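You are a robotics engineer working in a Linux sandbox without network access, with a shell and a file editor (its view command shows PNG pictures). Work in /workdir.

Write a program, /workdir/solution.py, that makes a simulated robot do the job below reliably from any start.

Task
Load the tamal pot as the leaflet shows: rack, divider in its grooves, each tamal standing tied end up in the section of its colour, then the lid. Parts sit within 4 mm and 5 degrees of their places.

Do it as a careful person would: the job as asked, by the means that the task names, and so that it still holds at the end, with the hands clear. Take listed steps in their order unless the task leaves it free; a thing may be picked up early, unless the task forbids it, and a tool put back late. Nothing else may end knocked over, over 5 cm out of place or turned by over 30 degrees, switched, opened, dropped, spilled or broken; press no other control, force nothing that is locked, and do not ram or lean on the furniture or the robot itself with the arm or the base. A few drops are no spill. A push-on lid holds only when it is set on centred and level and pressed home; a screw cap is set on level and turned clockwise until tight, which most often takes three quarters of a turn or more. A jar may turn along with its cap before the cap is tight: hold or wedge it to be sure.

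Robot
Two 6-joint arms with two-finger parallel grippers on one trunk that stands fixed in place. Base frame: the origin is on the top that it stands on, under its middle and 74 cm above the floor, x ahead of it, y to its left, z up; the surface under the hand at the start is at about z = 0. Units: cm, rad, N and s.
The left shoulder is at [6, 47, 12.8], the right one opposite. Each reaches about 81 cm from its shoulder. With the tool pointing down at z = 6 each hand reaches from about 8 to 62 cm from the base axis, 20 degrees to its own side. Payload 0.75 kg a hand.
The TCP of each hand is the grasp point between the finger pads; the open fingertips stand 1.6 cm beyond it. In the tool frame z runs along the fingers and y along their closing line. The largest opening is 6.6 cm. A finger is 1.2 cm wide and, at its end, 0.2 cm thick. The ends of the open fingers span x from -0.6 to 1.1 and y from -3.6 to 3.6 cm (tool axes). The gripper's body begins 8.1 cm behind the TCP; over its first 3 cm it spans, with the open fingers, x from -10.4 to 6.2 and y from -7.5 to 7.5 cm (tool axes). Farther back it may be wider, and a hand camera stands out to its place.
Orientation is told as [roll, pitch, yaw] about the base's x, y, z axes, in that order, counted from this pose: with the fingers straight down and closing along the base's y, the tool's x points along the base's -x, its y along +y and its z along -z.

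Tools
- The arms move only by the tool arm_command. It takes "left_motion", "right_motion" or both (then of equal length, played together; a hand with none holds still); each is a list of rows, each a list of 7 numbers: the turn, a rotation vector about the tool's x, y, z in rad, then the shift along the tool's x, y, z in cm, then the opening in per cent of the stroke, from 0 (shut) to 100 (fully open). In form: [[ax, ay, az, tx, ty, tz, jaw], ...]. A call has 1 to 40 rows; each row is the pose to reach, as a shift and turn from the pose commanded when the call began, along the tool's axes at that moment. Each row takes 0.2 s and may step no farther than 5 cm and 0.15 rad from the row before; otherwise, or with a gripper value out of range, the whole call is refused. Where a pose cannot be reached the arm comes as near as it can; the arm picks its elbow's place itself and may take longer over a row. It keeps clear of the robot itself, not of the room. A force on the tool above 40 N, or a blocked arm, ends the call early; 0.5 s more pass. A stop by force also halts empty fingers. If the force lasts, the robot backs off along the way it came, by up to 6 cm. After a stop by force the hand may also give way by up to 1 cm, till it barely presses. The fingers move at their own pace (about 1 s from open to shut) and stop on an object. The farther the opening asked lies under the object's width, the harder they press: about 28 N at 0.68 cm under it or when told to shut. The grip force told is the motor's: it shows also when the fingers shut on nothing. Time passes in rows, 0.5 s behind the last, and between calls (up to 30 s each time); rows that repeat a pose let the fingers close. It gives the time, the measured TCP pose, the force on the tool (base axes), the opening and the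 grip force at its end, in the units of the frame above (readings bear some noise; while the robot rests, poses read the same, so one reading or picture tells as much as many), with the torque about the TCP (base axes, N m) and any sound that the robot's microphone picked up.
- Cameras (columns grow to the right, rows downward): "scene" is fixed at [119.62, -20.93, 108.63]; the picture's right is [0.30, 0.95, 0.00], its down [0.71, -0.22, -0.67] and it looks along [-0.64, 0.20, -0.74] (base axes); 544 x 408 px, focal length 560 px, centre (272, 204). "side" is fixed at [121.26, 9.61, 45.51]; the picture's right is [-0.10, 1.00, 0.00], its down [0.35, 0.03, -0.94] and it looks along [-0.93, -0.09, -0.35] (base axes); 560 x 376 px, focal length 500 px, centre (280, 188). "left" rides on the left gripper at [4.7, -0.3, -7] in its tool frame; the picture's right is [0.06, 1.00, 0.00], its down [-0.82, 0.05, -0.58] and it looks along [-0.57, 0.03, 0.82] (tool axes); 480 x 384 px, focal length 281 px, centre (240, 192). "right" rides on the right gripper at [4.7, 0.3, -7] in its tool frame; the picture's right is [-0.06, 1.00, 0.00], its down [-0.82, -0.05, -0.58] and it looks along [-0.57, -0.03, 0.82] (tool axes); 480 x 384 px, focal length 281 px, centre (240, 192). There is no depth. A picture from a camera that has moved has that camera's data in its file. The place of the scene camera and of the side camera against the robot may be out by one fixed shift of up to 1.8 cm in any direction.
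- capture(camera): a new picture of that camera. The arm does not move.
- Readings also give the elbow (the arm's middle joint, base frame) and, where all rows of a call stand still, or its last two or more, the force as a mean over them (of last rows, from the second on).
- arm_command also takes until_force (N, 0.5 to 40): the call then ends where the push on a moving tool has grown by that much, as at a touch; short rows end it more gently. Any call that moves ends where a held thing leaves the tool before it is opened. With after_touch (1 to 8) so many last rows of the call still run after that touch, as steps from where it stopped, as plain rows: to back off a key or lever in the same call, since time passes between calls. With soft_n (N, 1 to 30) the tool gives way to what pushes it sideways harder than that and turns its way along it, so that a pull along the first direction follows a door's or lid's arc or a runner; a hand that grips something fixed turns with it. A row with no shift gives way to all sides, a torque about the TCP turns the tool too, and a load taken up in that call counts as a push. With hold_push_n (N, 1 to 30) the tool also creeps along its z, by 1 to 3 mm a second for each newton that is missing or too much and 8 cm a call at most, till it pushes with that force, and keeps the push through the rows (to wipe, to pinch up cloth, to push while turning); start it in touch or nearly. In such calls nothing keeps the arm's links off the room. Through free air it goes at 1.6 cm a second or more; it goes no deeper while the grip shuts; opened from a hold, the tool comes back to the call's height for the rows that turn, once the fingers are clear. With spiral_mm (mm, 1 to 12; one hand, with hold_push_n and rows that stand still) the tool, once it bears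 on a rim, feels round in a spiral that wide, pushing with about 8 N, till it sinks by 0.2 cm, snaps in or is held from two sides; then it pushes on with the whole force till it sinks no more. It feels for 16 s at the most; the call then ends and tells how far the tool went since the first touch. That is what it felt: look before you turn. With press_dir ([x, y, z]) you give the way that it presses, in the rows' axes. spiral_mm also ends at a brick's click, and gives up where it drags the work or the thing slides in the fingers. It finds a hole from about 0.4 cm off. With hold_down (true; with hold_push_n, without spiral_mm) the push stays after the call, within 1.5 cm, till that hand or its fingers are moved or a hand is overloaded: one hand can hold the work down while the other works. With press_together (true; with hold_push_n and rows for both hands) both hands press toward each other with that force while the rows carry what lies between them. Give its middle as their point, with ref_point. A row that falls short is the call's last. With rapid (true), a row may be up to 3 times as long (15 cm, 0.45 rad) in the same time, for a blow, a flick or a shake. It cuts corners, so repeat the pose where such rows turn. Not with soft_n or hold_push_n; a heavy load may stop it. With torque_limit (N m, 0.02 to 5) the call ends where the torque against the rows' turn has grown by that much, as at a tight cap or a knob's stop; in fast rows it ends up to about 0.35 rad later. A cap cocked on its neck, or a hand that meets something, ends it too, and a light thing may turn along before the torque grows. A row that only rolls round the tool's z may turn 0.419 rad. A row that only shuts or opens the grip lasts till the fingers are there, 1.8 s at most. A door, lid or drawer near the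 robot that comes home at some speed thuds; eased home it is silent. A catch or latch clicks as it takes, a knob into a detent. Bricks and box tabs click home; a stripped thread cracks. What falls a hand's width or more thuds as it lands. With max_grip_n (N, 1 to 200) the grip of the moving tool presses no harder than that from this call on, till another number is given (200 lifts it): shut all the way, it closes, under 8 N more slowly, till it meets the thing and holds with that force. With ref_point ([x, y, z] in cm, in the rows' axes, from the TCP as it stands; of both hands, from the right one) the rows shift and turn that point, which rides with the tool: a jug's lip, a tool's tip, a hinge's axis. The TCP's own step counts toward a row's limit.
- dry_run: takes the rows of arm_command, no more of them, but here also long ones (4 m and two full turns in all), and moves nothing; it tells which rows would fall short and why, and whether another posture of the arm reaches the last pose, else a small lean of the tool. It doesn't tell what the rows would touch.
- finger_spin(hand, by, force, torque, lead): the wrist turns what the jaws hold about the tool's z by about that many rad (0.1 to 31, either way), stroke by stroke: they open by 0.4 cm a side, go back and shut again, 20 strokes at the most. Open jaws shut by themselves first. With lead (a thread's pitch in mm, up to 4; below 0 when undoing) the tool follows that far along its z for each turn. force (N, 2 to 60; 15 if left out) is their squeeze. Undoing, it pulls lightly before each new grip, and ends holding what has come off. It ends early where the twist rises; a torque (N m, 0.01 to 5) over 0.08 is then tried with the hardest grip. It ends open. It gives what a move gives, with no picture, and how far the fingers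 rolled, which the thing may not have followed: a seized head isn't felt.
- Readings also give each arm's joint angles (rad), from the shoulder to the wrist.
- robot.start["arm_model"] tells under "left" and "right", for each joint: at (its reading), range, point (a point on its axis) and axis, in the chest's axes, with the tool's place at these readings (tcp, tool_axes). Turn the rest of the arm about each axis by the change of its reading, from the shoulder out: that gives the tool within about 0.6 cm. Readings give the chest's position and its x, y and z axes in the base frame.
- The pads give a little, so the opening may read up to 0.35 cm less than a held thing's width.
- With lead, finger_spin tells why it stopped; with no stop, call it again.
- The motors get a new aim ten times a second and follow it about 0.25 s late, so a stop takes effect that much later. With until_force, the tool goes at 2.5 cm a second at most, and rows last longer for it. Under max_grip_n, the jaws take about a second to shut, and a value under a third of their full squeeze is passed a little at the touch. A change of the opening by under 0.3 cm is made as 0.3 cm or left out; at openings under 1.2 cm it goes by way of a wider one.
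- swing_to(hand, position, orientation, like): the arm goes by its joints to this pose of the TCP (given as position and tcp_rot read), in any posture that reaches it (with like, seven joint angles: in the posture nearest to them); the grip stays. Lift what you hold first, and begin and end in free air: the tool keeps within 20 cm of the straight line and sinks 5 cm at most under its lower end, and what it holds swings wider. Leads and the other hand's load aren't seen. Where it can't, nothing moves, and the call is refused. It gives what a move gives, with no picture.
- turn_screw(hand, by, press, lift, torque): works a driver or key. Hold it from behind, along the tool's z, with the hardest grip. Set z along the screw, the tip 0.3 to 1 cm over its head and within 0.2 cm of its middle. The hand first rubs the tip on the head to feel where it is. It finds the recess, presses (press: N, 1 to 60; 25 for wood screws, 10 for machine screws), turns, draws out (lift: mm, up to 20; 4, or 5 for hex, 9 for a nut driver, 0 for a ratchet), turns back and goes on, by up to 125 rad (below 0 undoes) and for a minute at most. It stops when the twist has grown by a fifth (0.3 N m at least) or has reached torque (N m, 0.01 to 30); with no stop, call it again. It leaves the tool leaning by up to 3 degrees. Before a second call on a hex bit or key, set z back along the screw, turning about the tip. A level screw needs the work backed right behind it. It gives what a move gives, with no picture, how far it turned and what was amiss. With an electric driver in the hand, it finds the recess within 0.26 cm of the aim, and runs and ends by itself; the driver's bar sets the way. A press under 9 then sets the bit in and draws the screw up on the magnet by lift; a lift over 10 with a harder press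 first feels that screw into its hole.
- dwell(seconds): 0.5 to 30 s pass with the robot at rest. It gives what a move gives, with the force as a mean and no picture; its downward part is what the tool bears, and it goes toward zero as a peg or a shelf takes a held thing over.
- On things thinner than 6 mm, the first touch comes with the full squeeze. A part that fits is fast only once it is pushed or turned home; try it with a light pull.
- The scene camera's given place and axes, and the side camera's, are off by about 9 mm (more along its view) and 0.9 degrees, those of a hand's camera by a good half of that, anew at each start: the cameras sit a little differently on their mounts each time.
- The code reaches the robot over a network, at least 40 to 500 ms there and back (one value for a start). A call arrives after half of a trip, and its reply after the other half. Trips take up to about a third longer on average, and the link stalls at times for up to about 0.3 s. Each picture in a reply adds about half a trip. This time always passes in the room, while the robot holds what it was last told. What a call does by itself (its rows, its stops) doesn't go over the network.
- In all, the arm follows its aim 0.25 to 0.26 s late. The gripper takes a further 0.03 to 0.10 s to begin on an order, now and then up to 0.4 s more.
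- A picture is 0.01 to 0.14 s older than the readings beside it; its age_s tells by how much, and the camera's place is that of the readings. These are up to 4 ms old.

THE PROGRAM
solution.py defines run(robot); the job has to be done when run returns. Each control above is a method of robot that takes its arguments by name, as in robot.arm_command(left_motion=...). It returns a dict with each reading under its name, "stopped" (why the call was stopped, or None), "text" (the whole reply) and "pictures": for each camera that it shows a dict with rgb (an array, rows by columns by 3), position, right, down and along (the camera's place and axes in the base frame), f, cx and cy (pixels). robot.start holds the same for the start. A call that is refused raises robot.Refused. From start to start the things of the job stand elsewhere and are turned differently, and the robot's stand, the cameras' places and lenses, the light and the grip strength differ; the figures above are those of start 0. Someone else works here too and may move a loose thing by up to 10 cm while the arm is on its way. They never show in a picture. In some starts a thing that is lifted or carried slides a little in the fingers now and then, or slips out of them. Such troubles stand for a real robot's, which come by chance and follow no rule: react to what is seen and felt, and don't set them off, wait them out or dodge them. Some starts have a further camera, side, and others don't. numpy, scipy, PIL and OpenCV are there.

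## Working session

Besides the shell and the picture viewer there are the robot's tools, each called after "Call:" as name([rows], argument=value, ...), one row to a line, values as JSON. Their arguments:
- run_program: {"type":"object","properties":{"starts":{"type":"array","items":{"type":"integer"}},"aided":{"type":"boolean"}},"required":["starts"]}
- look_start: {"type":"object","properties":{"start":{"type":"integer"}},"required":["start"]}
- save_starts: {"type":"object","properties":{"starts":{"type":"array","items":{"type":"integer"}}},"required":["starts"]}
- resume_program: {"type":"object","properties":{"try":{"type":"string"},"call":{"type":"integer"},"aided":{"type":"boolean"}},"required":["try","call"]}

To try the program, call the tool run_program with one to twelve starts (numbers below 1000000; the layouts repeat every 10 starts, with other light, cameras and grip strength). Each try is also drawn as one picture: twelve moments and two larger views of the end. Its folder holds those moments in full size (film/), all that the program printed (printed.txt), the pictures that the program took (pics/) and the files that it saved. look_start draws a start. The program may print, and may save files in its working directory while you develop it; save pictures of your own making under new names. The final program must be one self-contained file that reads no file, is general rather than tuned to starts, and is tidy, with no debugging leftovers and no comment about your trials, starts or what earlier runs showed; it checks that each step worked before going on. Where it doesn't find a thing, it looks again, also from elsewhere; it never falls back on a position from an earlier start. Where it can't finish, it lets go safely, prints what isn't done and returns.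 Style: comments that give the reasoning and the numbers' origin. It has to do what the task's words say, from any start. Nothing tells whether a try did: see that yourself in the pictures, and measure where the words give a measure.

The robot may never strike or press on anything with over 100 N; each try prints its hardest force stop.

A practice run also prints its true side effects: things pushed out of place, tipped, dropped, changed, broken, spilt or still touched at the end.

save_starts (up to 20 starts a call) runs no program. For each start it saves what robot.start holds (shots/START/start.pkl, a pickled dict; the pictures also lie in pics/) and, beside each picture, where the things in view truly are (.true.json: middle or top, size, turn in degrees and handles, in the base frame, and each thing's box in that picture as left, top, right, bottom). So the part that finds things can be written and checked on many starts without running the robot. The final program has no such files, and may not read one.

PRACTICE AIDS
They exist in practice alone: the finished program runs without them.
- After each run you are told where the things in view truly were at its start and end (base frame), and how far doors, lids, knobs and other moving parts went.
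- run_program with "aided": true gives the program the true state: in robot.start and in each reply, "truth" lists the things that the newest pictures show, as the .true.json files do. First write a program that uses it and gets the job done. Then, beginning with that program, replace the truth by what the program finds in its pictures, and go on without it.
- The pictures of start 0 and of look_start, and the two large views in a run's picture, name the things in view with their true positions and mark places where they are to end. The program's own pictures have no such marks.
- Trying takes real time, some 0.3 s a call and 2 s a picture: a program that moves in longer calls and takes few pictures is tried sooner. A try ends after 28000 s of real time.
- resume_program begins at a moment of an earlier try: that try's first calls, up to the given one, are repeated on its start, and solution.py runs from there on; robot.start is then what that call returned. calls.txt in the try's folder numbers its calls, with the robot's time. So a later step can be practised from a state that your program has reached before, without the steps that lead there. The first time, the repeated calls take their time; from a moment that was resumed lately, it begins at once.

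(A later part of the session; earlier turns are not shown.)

```bash
cd /workdir; cat src/p3_shapes.py
```

```text
# ---------------------------------------------------------------- the things' shapes

# How a piece of outline shows. For the steps, "inside" is the side away from its outward vector.
# A husk has an edge and patches of its colour; for these two, the colour's number is added.
ANY, DARK, BRIGHT, REDDISH, GREENISH, LINE, HUSK_EDGE, DOT, HUSK = 0, 1, 2, 3, 4, 5, 6, 9, 10
COLOURS = ("green", "red", "pink")          # the leaflet's order; also anticlockwise round the pot


class Outline:
    """Points of a thing's outline with their tangent, outward vector, kind and the curve they belong to."""

    def __init__(self, curves):
        self.points, self.tangents, self.outward = (
            np.vstack([np.broadcast_to(c[k], c[0].shape) for c in curves]) for k in range(3))
        self.kind = np.concatenate([np.full(len(c[0]), c[3]) for c in curves])
        self.curve = np.concatenate([np.full(len(c[0]), i) for i, c in enumerate(curves)])

    def keep(self, mask):
        for name, value in vars(self).items():
            setattr(self, name, value[mask])
        return self


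def ring(radius, z, angles):
    a = np.radians(angles)
    return np.c_[radius * np.cos(a), radius * np.sin(a), np.full(len(a), z)]


def arc(radius, z, count, out, up, kind, start=0.0, end=360.0):
    """A level arc; its outward vector has the parts out (radial) and up."""
    angles = start + (end - start) * (np.arange(count) + 0.5) / count
    return ring(radius, z, angles), ring(1, 0, angles + 90), ring(out, up, angles), kind


def stroke(a, b, count, outward, kind):
    a, b = np.array(a, float), np.array(b, float)
    return a + (b - a) * (np.arange(count)[:, None] + 0.5) / count, b - a, np.array(outward, float), kind


def dots(points, kind=DOT):
    return np.array(points, float), np.array([1.0, 0, 0]), np.array([0, 1.0, 0]), kind


def flanks(eye, radius, low, high, count, kind):
    """The two sides of an upright cylinder, as seen from the eye."""
    half = np.degrees(np.arccos(min(1.0, radius / norm(eye[:2]))))
    sides = [heading(bearing(eye) + sign * half) for sign in (-1, 1)]
    return [stroke(radius * s + low * UP, radius * s + high * UP, count, s, kind) for s in sides]


def facing(eye, radius):
    """The span of bearings in which the outer side of an upright cylinder faces the eye."""
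    half = np.degrees(np.arccos(min(1.0, radius / norm(eye[:2]))))
    return bearing(eye) - half, bearing(eye) + half


class Thing:
    """A thing of known shape. Its origin is the middle of its foot.

    Its dimensions were measured once from hand-camera pictures; where it stands is never assumed.
    TUBES (radius, bottom, top), DISCS (radius, height) and PLATES (bearing, length, height) lie
    just inside its surface and tell what it hides from view. BULK (x, y, top, radius) lists
    upright cylinders that cover it, for the arms to avoid.
    """
    TUBES = DISCS = PLATES = BULK = ()
    SYMMETRY = 0.0          # the turn after which it looks the same; 0 for a round thing
    SPAN = 7.0              # how far out the marks lie that show its turn
    GIRTH = 6.0             # two things' middles stand at least the sum of this apart
    GROUND = BOARD
    ROUGH = 0.04            # how far its true outline strays from the one drawn here
    SCORE, SHARE = 0.3, 0.45    # the least that a true sighting reaches in the search and in the fit

    def __init__(self, name):
        self.name, self.frame = name, None
        self.origin = None      # the pose that it was last taken from
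        self.tries = 0          # at loading it; one that has failed isn't repeated quite alike

    @property
    def pose(self):
        return self.frame.pose

    def middle(self, pose):
        return pose(self.HEIGHT / 2 * UP)

    def sunk(self, pose):
        """The height in its own frame up to which its outline isn't to be counted on."""
        return -np.inf

    def cylinders(self, pose):
        """Upright cylinders in the room that cover it at that pose."""
        bulk = np.array(self.BULK)
        return np.c_[pose(bulk[:, :3]) + UP * bulk[:, 3:] * np.sin(np.radians(pose.tilt)), bulk[:, 3]]

    def first_hit(self, eye, rays):
        """At what multiple of each ray from the eye this thing is met; infinite where it is missed."""
        first = np.full(len(rays), np.inf)

        def meet(s, within):
            s = np.nan_to_num(s, nan=-1.0, posinf=-1.0, neginf=-1.0)
            np.minimum(first, s, out=first, where=(s > 0) & within(eye + s[:, None] * rays))

        with np.errstate(divide="ignore", invalid="ignore"):
            for radius, low, high in self.TUBES:
                a, b = np.sum(rays[:, :2] ** 2, axis=1), rays[:, :2] @ eye[:2]
                root = np.sqrt(b ** 2 - a * (eye[:2] @ eye[:2] - radius ** 2))
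                for s in ((-b - root) / a, (-b + root) / a):
                    meet(s, lambda at: (at[:, 2] > low) & (at[:, 2] < high))
            for radius, z in self.DISCS:
                meet((z - eye[2]) / rays[:, 2], lambda at: norm(at[:, :2]) < radius)
            for angle, length, high in self.PLATES:
                along, across = heading(angle), heading(angle + 90)
                meet(-(eye @ across) / (rays @ across),
                     lambda at: (at @ along > 0) & (at @ along < length) & (at[:, 2] > 0) & (at[:, 2] < high))
        return first

    def hides(self, eye, points):
        return (1 - self.first_hit(eye, points - eye)) * norm(points - eye) > 0.3


# A step on the way into the pot: the height of the part's foot in the pot's frame, its shift (cm) and
# tilt (degrees) away from the fingers, the radius of its circling, whether it is counted from the
# rack's post instead of the seat, and whether the cameras check it.
Stage = collections.namedtuple("Stage", "height shift tilt circle on_post watched", defaults=(0, 0, 0, False, True))


class Part(Thing):
    """A thing that goes into the pot, and how it is handled."""
    PINCH = HOLD_YAW = None     # the point between the pads, and the hand's heading, in its own frame
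    HOLD_TURNS = range(0, 360, 15)      # turns of that grip which are as good
    LEANS = (15, 25, 35, 45)    # of the hand, the best first
    GAPS = OPENING = None       # the fingers' least and greatest gap on it, and their gap on the way there and back
    FORCE = 200.0               # no limit
    WOBBLE = 0.17               # how far it may turn against the pads' faces from one look to the next
    HOVER, LIFT = 4.5, 2.5      # straight down onto it from above its top, and straight up with it
    STAGES = ()                 # the first is clear of all in the way, the last just above its seat
    ATTEMPTS = 10               # at going through them, before it is put back
    REST = None                 # its foot's height in the pot's frame when it is home
    HANG = 0.4                  # it has caught on something if it stays that far above a stage
    AIM, PLAY = 0.18, 0.22      # how near to its line it is brought before it sinks, and before the fingers open
    PAD = np.array([0.4, 0.0, 0.4])     # the point of the tool's frame that is brought to PINCH: the pads' middle

    def hold(self, turned, lean, pinch):
        R = tool_axes(self.HOLD_YAW, lean)
        return Pose(turn_z(turned)) @ Pose(R, pinch - R @ self.PAD)

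    def holds(self):
        """Tool poses in its frame, each with its cost."""
        for turned, (rank, lean) in itertools.product(self.HOLD_TURNS, enumerate(self.LEANS)):
            yield self.hold(turned, lean, self.PINCH), 0.1 * ((rank - self.tries) % len(self.LEANS))

    def hover(self, pose, hold):
        """The tool's pose drawn up from a hold, in the plane of its fingers, till their tips are above the part."""
        tool = pose @ hold
        way = UP - tool.R[:, 1] * tool.R[2, 1]
        least = self.HOVER + 4 * np.sin(np.radians(pose.tilt))     # the camera has to take in all of a lying part
        return tool.shifted(way / way[2] * max(least, self.cylinders(pose)[:, 2].max() + 2.4 - tool.t[2]))

    def opening(self, hold):
        return self.OPENING

    def seats(self, yaw, hold):
        """Its right poses in the pot's frame, for a part that now has that yaw there."""
        return [Pose(turn_z(yaw + by), self.REST * UP) for by in (0, -60, 60)]

    def is_home(self, pose):
        """The task allows 4 mm and 5 degrees; a little is left for the measuring error."""
        return norm(pose.t[:2]) < 0.34 and abs(pose.t[2] - self.REST) < 0.3 and pose.tilt < 3


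class Pot(Thing):
    """x points to the middle of the green band; the grooves lie midway between the bands."""
    SYMMETRY = 360.0
    HEIGHT, BEAD, BEAD_Z, FLOOR = 11.5, 8.93, 11.44, 0.4
    BAND_R, BAND_LOW, BAND_HIGH, BAND_HALF = 8.49, 9.05, 11.29, 45.1
    TUBES = ((8.65, 0.0, 11.5),)
    BULK = [(*p, 1.0) for p in ring(9.4, 11.6, np.arange(0, 360, 10))] + [(x, y, 10.5, 2) for x in (-2, 2) for y in (-10, 10)]

    def outline(self, eye):
        curves = [arc(self.BEAD, self.BEAD_Z, 60, 1, 0, ANY)]
        for k, colour in enumerate(COLOURS):
            kind = GREENISH if colour == "green" else REDDISH
            start, end = 120 * k - self.BAND_HALF, 120 * k + self.BAND_HALF
            curves += [arc(self.BAND_R, self.BAND_HIGH, 18, 0, 1, kind, start, end),
                       arc(self.BAND_R, self.BAND_LOW, 18, 0, -1, kind, start, end)]
            for angle, side in ((start, -90), (end, 90)):
                at = self.BAND_R * heading(angle)
                curves.append(stroke(at + (self.BAND_LOW + 0.3) * UP, at + (self.BAND_HIGH - 0.3) * UP, 4,
                                     heading(angle + side), kind))
        outline = Outline(curves)
        # A band shows only from well inside its wall's plane.
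        square_on = np.sum(unit(eye - outline.points) * -unit(outline.points * [1, 1, 0]), axis=1) > 0.15
        return outline.keep(square_on | (outline.curve == 0))


class Rack(Part):
    SYMMETRY = 60.0
    DECK, RADIUS, POST, HEIGHT = 2.64, 7.78, 0.4, 12.5
    HOLES = (2.17, 4.19, 6.21)      # rings of 6, 12 and 18
    TUBES, DISCS = ((0.38, 2.6, 12.4),), ((7.6, 2.55),)
    BULK = ((0, 0, DECK, RADIUS), (0, 0, HEIGHT, POST))
    PINCH, HOLD_YAW, GAPS, OPENING, WOBBLE = (0, 0, 11.0), 0, (0.5, 0.95), 3.2, 0.5
    STAGES, REST, PLAY = (Stage(12.8), Stage(6.5), Stage(1.4)), Pot.FLOOR, 0.13

    def outline(self, eye):
        holes = [ring(r, self.DECK, np.arange(0, 360, 60 / (k + 1))) for k, r in enumerate(self.HOLES)]
        return Outline([dots(np.vstack(holes)), arc(self.RADIUS, self.DECK, 30, 1, 0, ANY)]
                       + flanks(eye, self.POST, 6.0, self.HEIGHT - 0.5, 6, ANY))


class Divider(Part):
    """x runs along a vane."""
    SYMMETRY, GIRTH = 120.0, 2.0
    LENGTH, VANE, HUB, HEIGHT = 8.46, 7.4, 0.88, 9.2
    TUBES, PLATES = ((0.8, 0.0, 9.15),), tuple((a, 8.35, 7.3) for a in (0, 120, 240))
    BULK = [(0, 0, HEIGHT, HUB)] + [(*p, 0.6) for r in range(2, 9) for p in ring(r, 7.4, (0, 120, 240))]
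    # Flat pads on a vane fix its turn, which the round hub would not.
    PINCH, HOLD_YAW, HOLD_TURNS, LEANS = (2.3, 0, 6.7), 180, (0, 120, 240), (25, 30, 20, 35, 15)
    GAPS, OPENING = (0.04, 0.35), 2.2
    # The hub meets the post at 12.9, the vanes meet the rim at 11.5 and the grooves at 9.95, each with about
    # 1.2 mm of play, which is the arm's own scatter. It circles onto the post and into the grooves. At the
    # rim it dips the two far vanes in first, leans them on the wall, and so brings the near one in.
    STAGES = (Stage(13.8, -0.04, on_post=True), Stage(12.35, -0.04, circle=0.1, on_post=True),
              Stage(12.2, -0.25, 4, watched=False), Stage(11.25, -0.25, 4), Stage(11.25, 0.3, 4, watched=False),
              Stage(10.7, 0.15), Stage(9.0, circle=0.1), Stage(4.2))
    REST, AIM = Pot.FLOOR + Rack.DECK, 0.09

    def seats(self, yaw, hold):
        return [Pose(turn_z(groove), self.REST * UP) for groove in (60, 180, 300)]

    def is_home(self, pose):
        return super().is_home(pose) and abs(wrap(pose.yaw - 60, 120)) < 3

    def outline(self, eye):
        curves = [dots([self.HEIGHT * UP]), arc(self.HUB, self.HEIGHT, 10, 1, 0, BRIGHT)]
        curves += flanks(eye, self.HUB, self.VANE + 0.2, self.HEIGHT - 0.3, 3, ANY)
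        for angle in (0, 120, 240):
            way, across = heading(angle), heading(angle + 90)
            face = 0.1 * across * np.sign(eye @ across)
            tip = self.LENGTH * way
            curves += [stroke(1.2 * way + self.VANE * UP, tip + self.VANE * UP, 12, across, LINE),
                       stroke(tip + 0.3 * UP, tip + (self.VANE - 0.3) * UP, 8, way, ANY),
                       stroke(way + face, tip + face, 8, -UP, ANY)]
        return Outline(curves)


class Lid(Part):
    FLANGE, FLANGE_Z, FOOT, SHOULDER, SHOULDER_Z = 8.82, 1.17, 8.14, 7.61, 4.08
    KNOB, KNOB_LOW, HEIGHT = 1.48, 6.12, 7.42
    TUBES = ((8.0, 0.1, 1.1), (7.8, 1.2, 2.5), (7.5, 2.5, 4.0), (1.2, 6.2, 7.3))
    DISCS = ((8.7, 1.1), (7.5, 3.95), (4.0, 5.0), (1.2, 7.3))
    BULK = ((0, 0, SHOULDER_Z + 0.4, FLANGE), (0, 0, 5.4, 5.5), (0, 0, HEIGHT, KNOB))
    # A flat hand reaches far with the upper arm held high; it has to hover low to keep the knob in view.
    PINCH, HOLD_YAW, LEANS, HOVER = (0, 0, 6.8), 0, (50, 55, 45, 60, 35, 25), 3.0
    GAPS, OPENING = (2.55, 3.4), 5.0
    STAGES, REST = (Stage(14.8), Stage(12.2)), 10.53

    def outline(self, eye):
        near = facing(eye, self.KNOB)
        return Outline([arc(self.FLANGE, self.FLANGE_Z, 48, 1, 0, ANY),
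                        arc(self.FOOT, self.FLANGE_Z, 48, 1, 0, ANY),
                        arc(self.SHOULDER, self.SHOULDER_Z, 48, 1, 0, ANY),
                        arc(self.KNOB, self.KNOB_LOW, 8, 1, -1, DARK, *near),
                        arc(self.KNOB, self.HEIGHT, 10, 1, 1, DARK, near[1], near[0] + 360)]
                       + flanks(eye, self.KNOB, self.KNOB_LOW + 0.2, self.HEIGHT - 0.2, 3, DARK))


class Tamal(Part):
    """x runs along the wider side. All sections are rounded boxes of the same proportions."""
    SYMMETRY, SPAN, GIRTH, ROUGH, SCORE, SHARE = 180.0, 0.5, 2.2, 0.09, 0.22, 0.38
    HEIGHT, FRILL, TIE, TIE_Z, SLIM = 10.1, 1.05, 0.85, 9.0, np.array([1.0, 0.85, 1.0])
    PROFILE = ((0.0, 1.5), (0.8, 1.66), (2.5, 1.7), (4.5, 1.65), (6.0, 1.6), (7.0, 1.48), (7.6, 1.34), (8.8, 0.87))
    POCKET = 2.0            # how deep it stands in the tray
    TUBES, DISCS = ((1.25, 0.3, 6.8), (0.7, 6.8, 10.0)), ((1.05, 10.1), (1.2, 6.6))
    BULK = [(0, 0, z, 1.7) for z in (1.5, 3.5, 5.5, 7.5)] + [(0, 0, 10.3, 1.35)]
    # The fingertips take its shoulder across the wider side, which leaves room for its neighbours in
    # a row. The force stays below the 7 N that dent food.
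    PINCH, PAD = (0, 0, 8.25), np.array([0.45, 0.0, 1.25])
    HOLD_YAW, HOLD_TURNS, LEANS = 90, (0, 180), (15, 20, 10, 25, 30, 0, 35)
    GAPS, OPENING, FORCE, HOVER, LIFT = (1.7, 3.8), 3.8, 6.5, 3.5, 11.5
    # Down in the pot, its neighbours and their mirror images confuse its outline, so it goes by feel there.
    STAGES, ATTEMPTS, REST, HANG = (Stage(14.6), Stage(4.3, watched=False)), 3, Divider.REST, 0.8
    # The leaflet's row of three, from the section's middle line; about 5 mm from each other and the vanes.
    SLOTS = ((4.62, -3.42), (3.9, 0.0), (4.62, 3.42))

    def __init__(self, colour):
        super().__init__(colour + " tamal")
        self.colour, self.number = colour, COLOURS.index(colour)
        self.section, self.slot = Pose(turn_z(120 * self.number)), None
        # The body's skin as a grid, by height and bearing, from PROFILE's heights and half widths.
        z = np.linspace(0, self.PROFILE[-1][0], 15)[:, None, None]
        section = ring(1, 0, np.arange(0, 360, 12))
        section *= self.SLIM * np.sum(np.abs(section) ** 2.6, axis=1, keepdims=True) ** (-1 / 2.6)
        self.skin = np.interp(z, *np.array(self.PROFILE).T) * section + z * UP
        self.normals = unit(np.cross(np.roll(self.skin, -1, 1) - np.roll(self.skin, 1, 1), np.gradient(self.skin, axis=0)))

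    def holds(self):
        yield from super().holds()
        # It is round enough to be taken at any turn, if need be.
        for turned, lean in itertools.product(range(0, 360, 30), (0, 15, 30, -15)):
            yield self.hold(turned, lean, self.PINCH), 6.0

    def rescue_holds(self):
        """Holds from all sides, with the fingertips well past its axis; its ends have to stay clear of the palm."""
        # Held off its centre of weight, at 4.5, a lying tamal swings, and from its shoulder it then slips.
        swing = 1.5 * np.sin(np.radians(self.pose.tilt)) ** 2
        # Only its tied end is to be had where it leans on the pot's wall; the fingers have least to go by there.
        costs = {9.3: 9.0, 8.25: 1.1, 6.5: 0.25, 4.5: 0.75, 2.0: 2.0}
        for turned, lean, height in itertools.product(range(0, 360, 15), range(-165, 181, 15), costs):
            hold = self.hold(turned, lean, height * UP) @ Pose(t=0.45 * UP)
            if hold.inverse()([0 * UP, self.HEIGHT * UP])[:, 2].min() > -4.8:
                yield hold, min(2.0, abs(wrap(turned, 180)) / 15) + costs[height] + swing * (height - 4.5) ** 2

    def opening(self, hold):
        """The body is wider than the shoulder."""
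        return self.OPENING if hold(self.PAD)[2] > 7.5 else self.OPENING + 1.2

    def lowest(self, pose):
        """The height of its lowest point."""
        return pose(np.vstack([*self.skin, ring(self.FRILL, self.HEIGHT, range(0, 360, 30))]))[:, 2].min()

    def seats(self, yaw, hold):
        """The fingers open across the row."""
        return [self.section @ Pose(turn_z(by - bearing(hold.R[:, 1])), (*self.slot, self.REST)) for by in (0, 180)]

    def is_home(self, pose):
        miss = self.section.inverse()(pose.t) - (*self.slot, self.REST)
        return norm(miss[:2]) < 0.7 and abs(miss[2]) < 0.7 and pose.tilt < 6

    def in_section(self, pose):
        """Whether it stands on the rack between its own two vanes, if off its slot or leaning."""
        return abs(bearing(self.section.inverse()(pose.t))) < 60 and abs(pose.t[2] - self.REST) < 0.7 and pose.tilt < 20

    def outline(self, eye):
        skin, normals, edge = self.skin, self.normals, HUSK_EDGE + self.number
        square = np.sum(normals * (eye - skin), axis=-1)
        # The flanks lie where the skin turns away from the eye: going round it, or, seen end on, along it.
        curves = []
        for axis, sign in ((1, 1), (1, -1), (0, np.sign(eye[2]))):
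            next_skin, next_normals, next_square = (np.roll(a, -1, axis) for a in (skin, normals, square))
            crossing = (sign * square < 0) & (sign * next_square >= 0)
            crossing[-1] &= bool(axis)
            part = (square[crossing] / (square - next_square)[crossing])[:, None]
            points = skin[crossing] + part * (next_skin - skin)[crossing]
            outward = normals[crossing] + part * (next_normals - normals)[crossing]
            curves.append((points, np.cross(outward, eye - points), outward, edge))
        rim, near = square[0] * np.sign(eye[2]) > 0.3 * norm(eye), bearing(eye)
        curves.append((skin[0, rim], np.cross(normals[0, rim], UP), normals[0, rim] - UP, edge))
        for points, *rest in (arc(self.FRILL, self.HEIGHT, 12, 1, 1, edge),
                              arc(self.TIE, self.TIE_Z, 10, 0, 1, edge, near - 55, near + 55),
                              arc(self.TIE, self.TIE_Z + 0.27, 8, 0, -1, edge, near - 50, near + 50)):
            curves.append((points * self.SLIM, *rest))
        shown = square[2:-2, ::3] > 0.3 * square[2:-2].max(axis=1, keepdims=True).clip(0)
        curves.append(dots(skin[2:-2, ::3][shown][::2], HUSK + self.number))
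        outline = Outline(curves)
        # The frill's edge doesn't show against the tamal's own husk.
        lost = (outline.curve == 4) & self.hides(eye, outline.points + 12 * unit(outline.points - eye))
        return outline.keep(~lost)

    def sunk(self, pose):
        """The tray may hide its foot, unless it has fallen over or is in a hand or in the pot."""
        return self.POCKET if pose.tilt < 45 and not (self.frame and self.frame.parent) else super().sunk(pose)


class Leaflet(Thing):
    """An A3 sheet that leans back from its lower edge; x points out of its face. It is only to be avoided."""
    SYMMETRY, SPAN, GIRTH, GROUND, ROUGH = 360.0, 21.0, 0.0, 0.0, 0.6
    TOP = np.array([-13.5, 0.0, 26.5])
    # Its drawings are dark ovals: place across and up the sheet, half width, half height.
    DRAWINGS = ([(y, 22.0, 2.5, 3.0) for y in (-15, -5, 5, 15)] + [(y, 13.2, 2.5, 3.0) for y in (-15, -5, 5)]
                + [(-10, 5.0, 3.1, 3.8), (10, 4.7, 3.4, 3.4)])
    BULK = [(-13.5 * k / 5, y, 26.5 * k / 5, 2.0) for k in range(1, 6) for y in range(-21, 22, 3)]
    berth = 1.0     # it stands that much higher where a corner rests on the board

    def cylinders(self, pose):
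        return super().cylinders(pose) + [0, 0, self.berth, 0]

    def outline(self, eye):
        sheet = np.array([[0, 1, 0], unit(self.TOP), [0, 0, 0]])
        left, right = -self.SPAN * sheet[0], self.SPAN * sheet[0]
        curves = [stroke(left + self.TOP, right + self.TOP, 12, self.TOP, BRIGHT)]
        curves += [stroke(end, end + self.TOP, 8, end, BRIGHT) for end in (left, right)]
        points, tangents, outward, _ = arc(1, 0, 6, 1, 0, DARK)
        for across, up, width, height in self.DRAWINGS:
            curves.append(((points * [width, height, 0] + [across, up, 0]) @ sheet, tangents @ sheet, outward @ sheet, DARK))
        outline = Outline(curves)
        return outline.keep(np.full(len(outline.points), unit(eye) @ np.cross(sheet[0], sheet[1]) > 0.35))


class Fingers(Thing):
    """The fingers' outline in the tool's frame: the hand camera's yardstick for its own seat."""
    # Corners of the finger at +y, with y from its gripping face: the tip's two ends, then points up
    # the edge on the camera's side and up the far edge.
    TIP_NEAR, TIP_FAR, EDGE_NEAR, EDGE_FAR = (0.96, 0.0, 1.5), (-0.02, 0.0, 1.5), (1.61, 1.55, -1.5), (-1.62, 0.44, -2.9)
    TIP_THICK = 0.17

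    def __init__(self, hand):
        super().__init__("fingers")
        self.frame = hand

    def corners(self, points, side):
        return (np.array(points, float) + [0, self.frame.gap / 2, 0]) * [1, side, 1]

    def outline(self, eye):
        curves = []
        for side in (-1, 1):
            near, far, up_near, up_far = self.corners([self.TIP_NEAR, self.TIP_FAR, self.EDGE_NEAR, self.EDGE_FAR], side)
            curves += [stroke(near + [0, side * self.TIP_THICK, 0], up_near, 14, (1, 0, 1), DARK),
                       stroke(near, far, 5, (0, -side, 0), DARK), stroke(far, up_far, 14, (0, -side, 0), DARK)]
        return Outline(curves)

    def solids(self):
        """Convex pieces that cover what the camera sees of the fingers."""
        blade = [self.TIP_NEAR, self.TIP_FAR, (0.96, 0.2, 1.5), (2.1, 2.7, -3.6), (2.1, 0.5, -3.6),
                 (-3.6, 0.9, -8.0), (-3.6, 6.0, -8.0), (0.0, 6.0, -6.0)]
        knuckle = [(x, y, z) for x, z in ((2.75, -3.3), (3.1, -4.6), (0.0, -7.5)) for y in (0.55, 4.0)]
        return [self.corners(piece, side) for piece in (blade, knuckle) for side in (-1, 1)]
```

```bash
cd /workdir; cat src/p6_plan.py; cat src/p5_arm.py
```

```text
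# ---------------------------------------------------------------- where the arms may go

Surroundings = collections.namedtuple("Surroundings", "cylinders balls ground")
# How a part is carried: by which arm, with the tool at which pose in its frame, and to which pose.
Plan = collections.namedtuple("Plan", "risk arm hold end", defaults=(None, None, None))


class Planner:
    """Chooses grips, viewpoints and ways by how much room they leave."""
    TRUNK = ((0, 0, 9, 6.0), (-1, 0, 35, 3.5), (-5, 0, 99, 3.5))    # upright cylinders, like a thing's BULK

    def __init__(self, things, arms):
        self.things, self.arms, self.fixtures = things, arms, list(self.TRUNK)

    def surroundings(self, arm, ignore=None, other_arm=True):
        """The cylinders (x, y, top, radius) and balls (x, y, z, radius) that an arm must avoid, and the ground."""
        carried = [each.load for each in self.arms]
        cylinders = [self.fixtures] + [thing.cylinders(thing.pose) for thing in self.things if thing not in (ignore, *carried)]
        other = self.arms[arm is self.arms[0]]
        # A tamal may have rolled off the board.
        ground = min(BOARD, ignore.middle(ignore.pose)[2] - 1.45) if ignore else BOARD
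        return Surroundings(np.vstack(cylinders), other.balls(other.hand.q, other.hand.gap)[:None if other_arm else 0], ground)

    @staticmethod
    def room(arm, q, gap, surroundings, load=None):
        """The free distance round each ball of the arm and each slice of its load."""
        cylinders, others, ground = surroundings
        balls = arm.balls(q, gap)
        parts = np.c_[balls, np.zeros(len(balls))]
        if load:
            # A level slice is a disc; as the load tips, it turns into a ball.
            bulk = np.vstack([load.BULK, np.array(load.BULK) * [1, 1, 0, 1]])
            pose = arm.chain.forward(q + arm.hand.errors(q))[0] @ load.frame.local
            ball = bulk[:, 3] * np.sin(np.radians(pose.tilt))
            parts = np.vstack([parts, np.c_[pose(bulk[:, :3]), ball, bulk[:, 3] - ball]])
        beside = norm(parts[:, None, :2] - cylinders[:, :2]) - cylinders[:, 3] - parts[:, 4:]
        above = parts[:, 2:3] - cylinders[:, 2]
        free = np.minimum(np.maximum(beside, above), 0) + np.hypot(np.maximum(beside, 0), np.maximum(above, 0))
        # The other arm's true place is less sure than a thing's, and the robot itself wants a berth there.
        between = norm(parts[:, None, :3] - others[:, :3]) - others[:, 3] - parts[:, 4:] - 2.0
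        # Nor does it let the hand come much within 8 cm of the axis of its own shoulder.
        own = np.where(np.arange(len(parts)) < arm.HAND_BALLS, norm(parts[:, :2] - arm.chain.shoulder[:2]) - 7.5, np.inf)
        return np.c_[free, between, own, parts[:, 2] - ground].min(axis=1) - parts[:, 3]

    def risk(self, arm, pose, gap, surroundings):
        """Grows near things, full stretch, a joint's end or a shunned posture; infinite if the pose can't be taken."""
        q = arm.reach(pose)
        if q is None or norm((pose.t - arm.chain.shoulder)[:2]) < 13:       # there the hand would meet its own arm
            return np.inf
        room = self.room(arm, q, gap, surroundings)
        ends = np.minimum(q - arm.chain.low, arm.chain.high - q)
        if room.min() < 0 or ends.min() < 0.02:
            return np.inf
        return (np.exp(-room).sum() + 8 * np.exp(-arm.slack(pose) / 1.5) + 3 * np.exp(-ends / 0.07).sum()
                + sum(20 * np.exp(-norm(q - shunned) / 0.4) for shunned in arm.shunned))

    @staticmethod
    def lift(arm, part, tool):
        """How far a part goes straight up from this pose of the tool: by its LIFT, if the arm's reach allows."""
        return next((rise for rise in np.arange(part.LIFT, 2.5, -1.5) if arm.slack(tool.shifted(rise * UP)) > 1.5), 2.5)

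    def sidestep(self, arm, part):
        """The least level shift that takes a wide part out from under the pot's handle and off its neighbours."""
        own, others = part.cylinders(part.pose), self.surroundings(arm, part).cylinders
        shifts = grid(*[np.arange(-5, 5.1, 0.5)] * 2, [0])
        room = np.array([np.min(norm(own[:, None, :2] + shift[:2] - others[:, :2]) - own[:, 3:] - others[:, 3])
                         for shift in shifts])
        shifts = shifts[np.argsort(norm(shifts) + 5 * np.maximum(1.5 - room, 0))]
        return next((shift for shift in shifts if arm.slack(arm.pose.shifted(shift + part.LIFT * UP)) > 0.5), 0 * UP)

    def fetches(self, arm, part, start, holds, limit, trim=0.0):
        """Those holds, with their risk, by which the arm can take up the part from that pose for less than the limit()."""
        around = self.surroundings(arm, part, other_arm=False)
        around.cylinders[:, 2:] -= trim
        for hold, risk in holds:
            pick = start @ hold
            if abs(pick.R[2, 1]) < 0.5 and pick.R[2, 2] < -0.3:     # closing about level, and from above
                lift = self.lift(arm, part, pick)
                risk += part.LIFT - lift
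                for pose in (pick, max(part.hover(start, hold), pick.shifted(lift * UP), key=lambda pose: pose.t[2])):
                    if risk < limit():
                        risk += self.risk(arm, pose, part.opening(hold), around)
                # Nothing else may lie between the fingers, such as a vane that the part leans on.
                if risk < limit() and self.risk(arm, pick, part.opening(hold) - 1.6, around) < np.inf:
                    yield hold, risk

    def stance(self, part, start, pot):
        """The best way to carry a part from that pose into the pot; the end is its pose in the pot's frame."""
        best, vessel = Plan(np.inf), pot.pose
        yaw = (vessel.inverse() @ start).yaw
        for arm in self.arms:
            around = self.surroundings(arm, part, other_arm=False)
            for hold, fetching in self.fetches(arm, part, start, part.holds(), lambda: best.risk):
                for seat in part.seats(yaw, hold):
                    risk = fetching + abs(wrap(seat.yaw - yaw)) / 15 * isinstance(part, (Rack, Lid))
                    for rise in (part.STAGES[0].height - part.REST, 0):
                        if risk < best.risk:
                            risk += self.risk(arm, (vessel @ seat @ hold).shifted(rise * UP), part.OPENING, around)
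                    if risk < best.risk:
                        best = Plan(risk, arm, hold, seat)
        return best

    def footing(self, arm, tamal, holds, spots, pot, best=Plan(np.inf)):
        """The best way to stand a tamal on one of the spots by one of the holds.

        Failing that, it is left there tipped by one or two quarter turns, to be taken anew by a better hold.
        """
        @functools.cache
        def onward(x, y, yaw):
            return self.stance(tamal, Pose(turn_z(yaw), (x, y, BOARD)), pot).risk

        @functools.cache
        def retake(x, y, toward_foot):
            """A hand that leans toward a lying tamal's foot stays above the board as it stands it up."""
            poses = [Pose(tool_axes(toward_foot, lean), (x, y, BOARD + 2.3)) for lean in (15, 45)]
            alone = around._replace(balls=around.balls[:0])
            return min(50, *(self.risk(each, pose, arm.STROKE, alone) for each in self.arms for pose in poses))

        around = self.surroundings(arm, tamal, other_arm=bool(arm.load))._replace(ground=BOARD)
        for tip, (hold, fetching), spot in itertools.product((0, 1, -1, 2), holds, spots):
            lying, middle = tip % 2, tamal.HEIGHT / 2
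            room = np.min(norm(around.cylinders[:, :2] - spot) - around.cylinders[:, 3]) - 4 - 3 * lying
            attitude = Pose(turn(tip * np.pi / 2 * hold.R[:, 1]), (1.5 if lying else middle) * UP) @ Pose(t=-middle * UP)
            for yaw in range(0, 360, 30) if room > 0 and (attitude @ hold).R[2, 2] < 0.1 else ():
                end = Pose(turn_z(yaw), (*spot, BOARD)) @ attitude
                # In the spots' middle it can't roll off the board if it topples.
                risk = fetching + 25 * abs(tip) + 3 * np.exp(-room) + norm(spot - np.mean(spots, axis=0)) / 3
                for rise in (0, self.lift(arm, tamal, end @ hold)):
                    if risk < best.risk:
                        risk += self.risk(arm, (end @ hold).shifted(rise * UP), tamal.opening(hold), around)
                if risk < best.risk and tip != 2:
                    risk += (retake(*spot, 15 * round(bearing(-end.R[:, 2]) / 15)) if lying else onward(*spot, yaw % 180)) / 2
                if risk < best.risk:
                    best = Plan(risk, arm, hold, end)
        return best

    def rescue(self, tamal, spots, pot):
        """The best way to take up a tamal in any attitude and give it a footing."""
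        best = Plan(np.inf)
        # The fingers and the things round it are drawn some 5 mm too large, which is given up where nothing else will do.
        for trim in (0.0, 0.3, 0.6):
            for arm in self.arms:
                holds = self.fetches(arm, tamal, tamal.pose, tamal.rescue_holds(), lambda: best.risk, trim)
                best = self.footing(arm, tamal, sorted(holds, key=lambda hold: hold[1])[:60], spots, pot, best)
            if best.arm:
                break
        return best

    def safest(self, arm, choices, keep_off=None):
        """Of (cost, pose) choices for an empty hand, the pose of least cost and risk.

        It keeps off the given balls instead of the other arm's present ones.
        """
        cylinders, others, ground = self.surroundings(arm)
        # There is no need for close quarters here, and the arm may not be calibrated yet.
        around = cylinders + [0, 0, 1.5, 1.5], (others if keep_off is None else keep_off) + [0, 0, 0, 1.5], ground
        best = (np.inf, None)
        for cost, pose in sorted(choices, key=lambda choice: choice[0]):
            if cost < best[0]:
                best = min(best, (cost + self.risk(arm, pose, arm.STROKE, around), pose), key=lambda choice: choice[0])
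        if best[1] is None:
            raise Failed(f"the {arm.side} hand finds no free place")
        return best[1]

    def viewpoint(self, arm, target, distance, lean=0, aside=0, keep_off=None):
        """A pose from which the hand's camera sees the target just above the fingertips.

        The hand leans about that much, and heads that far aside of straight away from its shoulder.
        """
        choices, mount = [], arm.hand.mount
        for turned, leaning, farther in itertools.product(range(-75, 76, 15), range(-30, 51, 10), (0, 4, 8, -4)):
            R = tool_axes(bearing(target - arm.chain.shoulder) + turned, leaning)
            pose = Pose(R, target - R @ (mount.t + (distance + farther) * mount.R @ unit(np.array([0, -0.15, 1]))))
            choices.append((abs(turned - aside) / 45 + abs(leaning - lean) / 25 + abs(farther) / 8, pose))
        return self.safest(arm, choices, keep_off)

    def parking(self, arm, place):
        """A raised pose near the hand's present one, but well away from a place."""
        choices, shoulder = [], arm.chain.shoulder * [1, 1, 0]
        for turned, radius, height in itertools.product(range(-60, 61, 15), (25, 32, 40), (28, 34, 40)):
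            way = bearing(arm.pose.t - shoulder) + turned
            pose = Pose(tool_axes(way, 20), shoulder + radius * heading(way) + height * UP)
            choices.append((norm(pose.t - arm.pose.t) / 20 + max(0, 30 - norm((pose.t - place)[:2])) / 2, pose))
        return self.safest(arm, choices)

    def way(self, arm, goal, speed):
        """Motor angles for the shortest way to a pose that leaves 2 cm, or else the roomiest one."""
        start, around, gap = arm.pose, self.surroundings(arm), max(arm.hand.gap, arm.opening)
        best = (-np.inf, None)
        for rise, pull, bend in [(None, 0, 0)] + list(itertools.product((0, 4, 9, 15), (0, 7, 14, -7), (0, 1))):
            stops = [goal]
            if rise is not None:
                # Up, across and down; a hand near full stretch has to draw in as it rises.
                top = max(start.t[2], goal.t[2]) + rise
                stops = [self.raised(arm, end, top, pull) for end in (start, goal)] + stops
            if any(stop is None for stop in stops) or (bend and arm.load and not isinstance(arm.load, Tamal)):
                continue
            here, legs = start, [arm.hand.q[None]]
            for i, stop in enumerate(stops):
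                leg = arm.swing(legs[-1][-1], stop) if bend and i == 1 else arm.route(here, legs[-1][-1], stop, speed)
                if leg is None:
                    break
                here = stop
                legs.append(leg)
            else:
                angles = np.vstack(legs)
                room = np.array([self.room(arm, q, gap, around, arm.load) for q in angles])
                # No part needs more room on the way than it has at an end.
                spare = (room - np.minimum(2.0, np.minimum(room[0], room[-1]) - 0.3)).min()
                if spare >= 0:
                    return angles[1:]
                if room.min() > min(0.5, room[0].min()) - 0.2 and spare > best[0]:
                    best = (spare, angles[1:])
        if best[1] is None:
            raise Failed(f"the {arm.side} arm finds no free way")
        return best[1]

    @staticmethod
    def raised(arm, pose, top, pull):
        """That pose at another height, drawn toward the shoulder by pull at least and as far as its reach demands."""
        inward = unit((arm.chain.shoulder - pose.t) * [1, 1, 0])
        for more in range(0, 21, 2):
            stop = pose.shifted((top - pose.t[2]) * UP + (pull + more) * inward)
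            if arm.slack(stop) > min(1.5, arm.slack(pose)) - 0.01:
                return stop
        return None


# ---------------------------------------------------------------- the arms

def eased(count):
    """Steps from just above 0 to 1 that start and stop gently."""
    return (1 - np.cos(np.pi * np.arange(1, count + 1) / count)) / 2


class Arm:
    """Leads a hand to true poses, making up for its joints' friction and droop."""
    FRICTION = np.array([4.8, 10.0, 7.0, 2.5, 3.0, 4.0]) / 1000    # rad by which a moving joint trails its aim
    DROOP = np.array([0, 0.33, 0.3, 0.2, 0.2, 0]) / 1000           # rad per cm of lever
    STROKE, ROW = 6.6, 0.2
    # Balls (x, y, z, radius) in the tool's frame that cover a finger, with y from its gripping face,
    # and the rest of the hand: rail, camera, bracket and motors.
    FINGER = np.array([(0.45, 0.0, 1.1, 0.5), (0.35, 0.1, 0.2, 0.8), (0.3, 0.45, -1.2, 1.15), (0.3, 1.3, -3.4, 1.9),
                       (0, 2.4, -6.0, 2.8)])
    PALM = np.array([(0, -5.5, -9.8, 2.3), (0, 0, -10.0, 3.0), (0, 5.5, -9.8, 2.3), (4.6, 0, -8.3, 1.8),
                     (-7.6, 0, -10.3, 3.0), (-4.0, 0, -12.0, 3.0), (0, 0, -14.5, 3.6)])
    HAND_BALLS = 2 * len(FINGER) + len(PALM)

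    def __init__(self, robot, belief, side):
        self.robot, self.side = robot, side
        self.hand = Hand(belief, robot.start, side)
        self.chain, self.fingers = self.hand.chain, Fingers(self.hand)
        self.opening, self.bias = self.hand.gap, np.zeros(6)
        self.aim = None                     # the commanded pose
        self.force = 0.0                    # on the tool, when it last came to rest
        self.load = self.load_gap = None    # the part that the fingers closed on, and their gap then
        self.shunned = []                   # postures that it didn't get to, though its hand was empty

    @property
    def pose(self):
        return self.hand.pose

    @property
    def holding(self):
        return bool(self.load) and self.hand.gap > self.load_gap / 2

    def balls(self, q, gap):
        """Balls that cover the whole arm at these motor angles, the hand's first."""
        tool, joints, axes = self.chain.forward(q + self.hand.errors(q))
        finger = self.FINGER + [0, gap / 2, 0, 0]
        hand = np.vstack([finger, finger * [1, -1, 1, 1], self.PALM])
        shoulder, elbow, wrist = joints[[1, 2, 4]]
        # The upper arm's bar ends 6 cm behind the elbow; nothing may reach across the hollow under it either.
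        bend = shoulder + turn(-0.2 * axes[1]) @ (elbow - shoulder)
        links = [np.c_[np.linspace(a, b, 8), np.full(8, radius)]
                 for a, b, radius in ((shoulder, bend, 3.0), (shoulder, elbow, 0.0), (elbow, wrist, 3.4))]
        return np.vstack([np.c_[tool(hand[:, :3]), hand[:, 3]], *links])

    def slack(self, pose):
        """How far the arm is from full stretch."""
        return self.chain.length - norm(pose(self.chain.wrist) - self.chain.shoulder)

    def reach(self, pose):
        """Motor angles for a pose, with the elbow up and the wrist bent down; or None."""
        if self.slack(pose) < 0.5:
            return None
        waist = -bearing(pose(self.chain.wrist) - self.chain.shoulder)
        roll = np.clip(wrap(waist + bearing(pose.R[:, 1]) - 90), -165, 165)
        return self.hand.angles_for(pose, np.radians([waist, 0, 80, 0, 85, roll]))

    def fix_aim(self):
        """Rows count from the commanded pose, which no reading tells; a short swing up or inward sets it."""
        here = self.chain.forward(self.hand.q)[0]
        inward = unit((self.chain.shoulder - here.t) * [1, 1, 0])
        for up, pull in ((1.5, 0), (1, 2), (0, 2), (1, -2), (0, 0), (-1, 1)):
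            aim = here.shifted(up * UP + pull * inward)
            if self.slack(aim) < min(1.0, self.slack(here)):
                continue
            try:
                self.hand.read(self.robot.swing_to(
                    hand=self.side, position=aim.t.tolist(), like=np.insert(self.hand.q, 2, 0.0).tolist(),
                    orientation=Rotation.from_matrix(aim.R @ FINGERS_DOWN).as_euler("xyz").tolist()))
            except self.robot.Refused:
                continue
            self.aim = aim
            return
        self.aim = here

    def send(self, poses, **options):
        steps = [self.aim.inverse() @ pose for pose in poses]
        rows = [np.r_[turn_vector(step.R), step.t, min(100.0, 100 * self.opening / self.STROKE)].tolist() for step in steps]
        try:
            reply = self.robot.arm_command(**{self.side + "_motion": rows}, **options)
        except self.robot.Refused as refusal:
            trouble = f"refused: {refusal}"
        else:
            self.hand.read(reply)
            self.reply = reply  #D
            self.aim, self.force = poses[-1], norm(np.array(reply[self.side + "_force"]))
            short = "out of reach" in reply["text"] or norm(self.aim.t - tool_reading(reply, self.side).t) > 5
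            trouble = reply["stopped"] or short and "left short of its aim"
        if trouble:
            self.fix_aim()
            raise Failed(f"the {self.side} arm was {trouble.split(';')[0]}")

    def play(self, aims, **options):
        """Send joint aims as rows, of which a call takes 40."""
        poses = [self.chain.forward(q)[0] for q in aims]
        for first in range(0, len(poses), 40):
            self.send(poses[first:first + 40], **options)

    def route(self, start, q, goal, speed=18.0):
        """Motor angles, a row apart, along a straight line on which the hand turns about the upright; or None."""
        swing = wrap(bearing(goal.R[:, 1]) - bearing(start.R[:, 1]))
        for yaw in (swing, swing - 360 * np.sign(swing)) if abs(swing) > 20 else (swing,):
            end = Pose(turn_z(-yaw) @ goal.R, goal.t)
            # A row may turn 0.15 rad; easing in and out makes the fastest row 1.6 times the mean.
            turning = np.hypot(np.radians(yaw), norm(turn_vector(start.R.T @ end.R)))
            count = int(np.ceil(1.6 * max(norm(goal.t - start.t) / (speed * self.ROW), turning / 0.115, 0.1)))
            angles = [q]
            for part in eased(count):
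                pose = start.toward(end, part)
                next_q = self.hand.angles_for(Pose(turn_z(yaw * part) @ pose.R, pose.t), angles[-1])
                if next_q is None or np.abs(next_q - angles[-1]).max() > 0.45:
                    break
                angles.append(next_q)
            else:
                return np.array(angles[1:])
        return None

    def swing(self, q, goal):
        """Motor angles, a row apart, that take each joint straight to its goal; or None."""
        end = self.reach(goal)
        if end is None:
            return None
        count = int(np.ceil(np.abs(end - q) @ [1.6, 1.6, 1.2, 1, 1, 1] / 0.085)) + 1
        return q + (end - q) * eased(count)[:, None]

    def drive(self, angles, learn=True, **options):
        """Run through motor angles. Each aim leads its joint by the friction, and lets off at the end."""
        q = self.hand.q
        lead, aims = np.zeros(6), []
        for target in angles:
            lead = np.clip(lead + 6 * (target - q), -self.FRICTION, self.FRICTION)
            rest = target + self.bias - self.DROOP * self.hand.levers(target)
            aims.append(rest + lead)
            q = target
        try:
            self.play(aims + [aims[-1]] * 2 + [rest], **options)
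        except Failed:
            if not self.load:
                self.shunned.append(q)
            raise
        # Friction alone reads up to 7 N. A hand that is held up would only learn to press ever harder.
        if learn and self.force < 12:
            # A joint that was pushed shows where its friction band lies; the arm's tremor allows only half a step.
            pushed = np.abs(lead) > 0.6 * self.FRICTION
            self.bias += np.clip(q - self.hand.q, -0.02, 0.02) * np.where(pushed, 0.5, 0.2)

    def move(self, *goals, speed=18.0, **options):
        start, q, legs = self.pose, self.hand.q, []
        for goal in goals:
            legs.append(self.route(start, q, goal, speed))
            if legs[-1] is None:
                raise Failed(f"the {self.side} arm can't reach {goal.t.round(1)}")
            start, q = goal, legs[-1][-1]
        self.drive(np.vstack(legs), **options)

    def settle(self, goal, point=(0, 0, 0), within=0.1, tries=8):
        """Correct until a point of the tool's frame is that near its place, seen from above."""
        for _ in range(tries):
            miss = goal(point) - self.pose(point)
            askew = np.degrees(norm(turn_vector(goal.R @ self.pose.R.T)))
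            if norm(miss[:2]) < within and abs(miss[2]) < 2.5 * within and askew < 0.5:
                return True
            self.move(goal, speed=5.0)
        return False

    def grip(self, opening, force=200.0):
        self.opening = opening
        self.send([self.aim] * 3, max_grip_n=force)
        return self.hand.gap

    def look(self):
        data = self.robot.capture(camera=self.side)["pictures"][self.side]
        self.hand.follow(camera_reading(data) @ self.hand.mount.inverse(), self.hand.q)
        return Picture(data, self.hand.camera, self.fingers)
```

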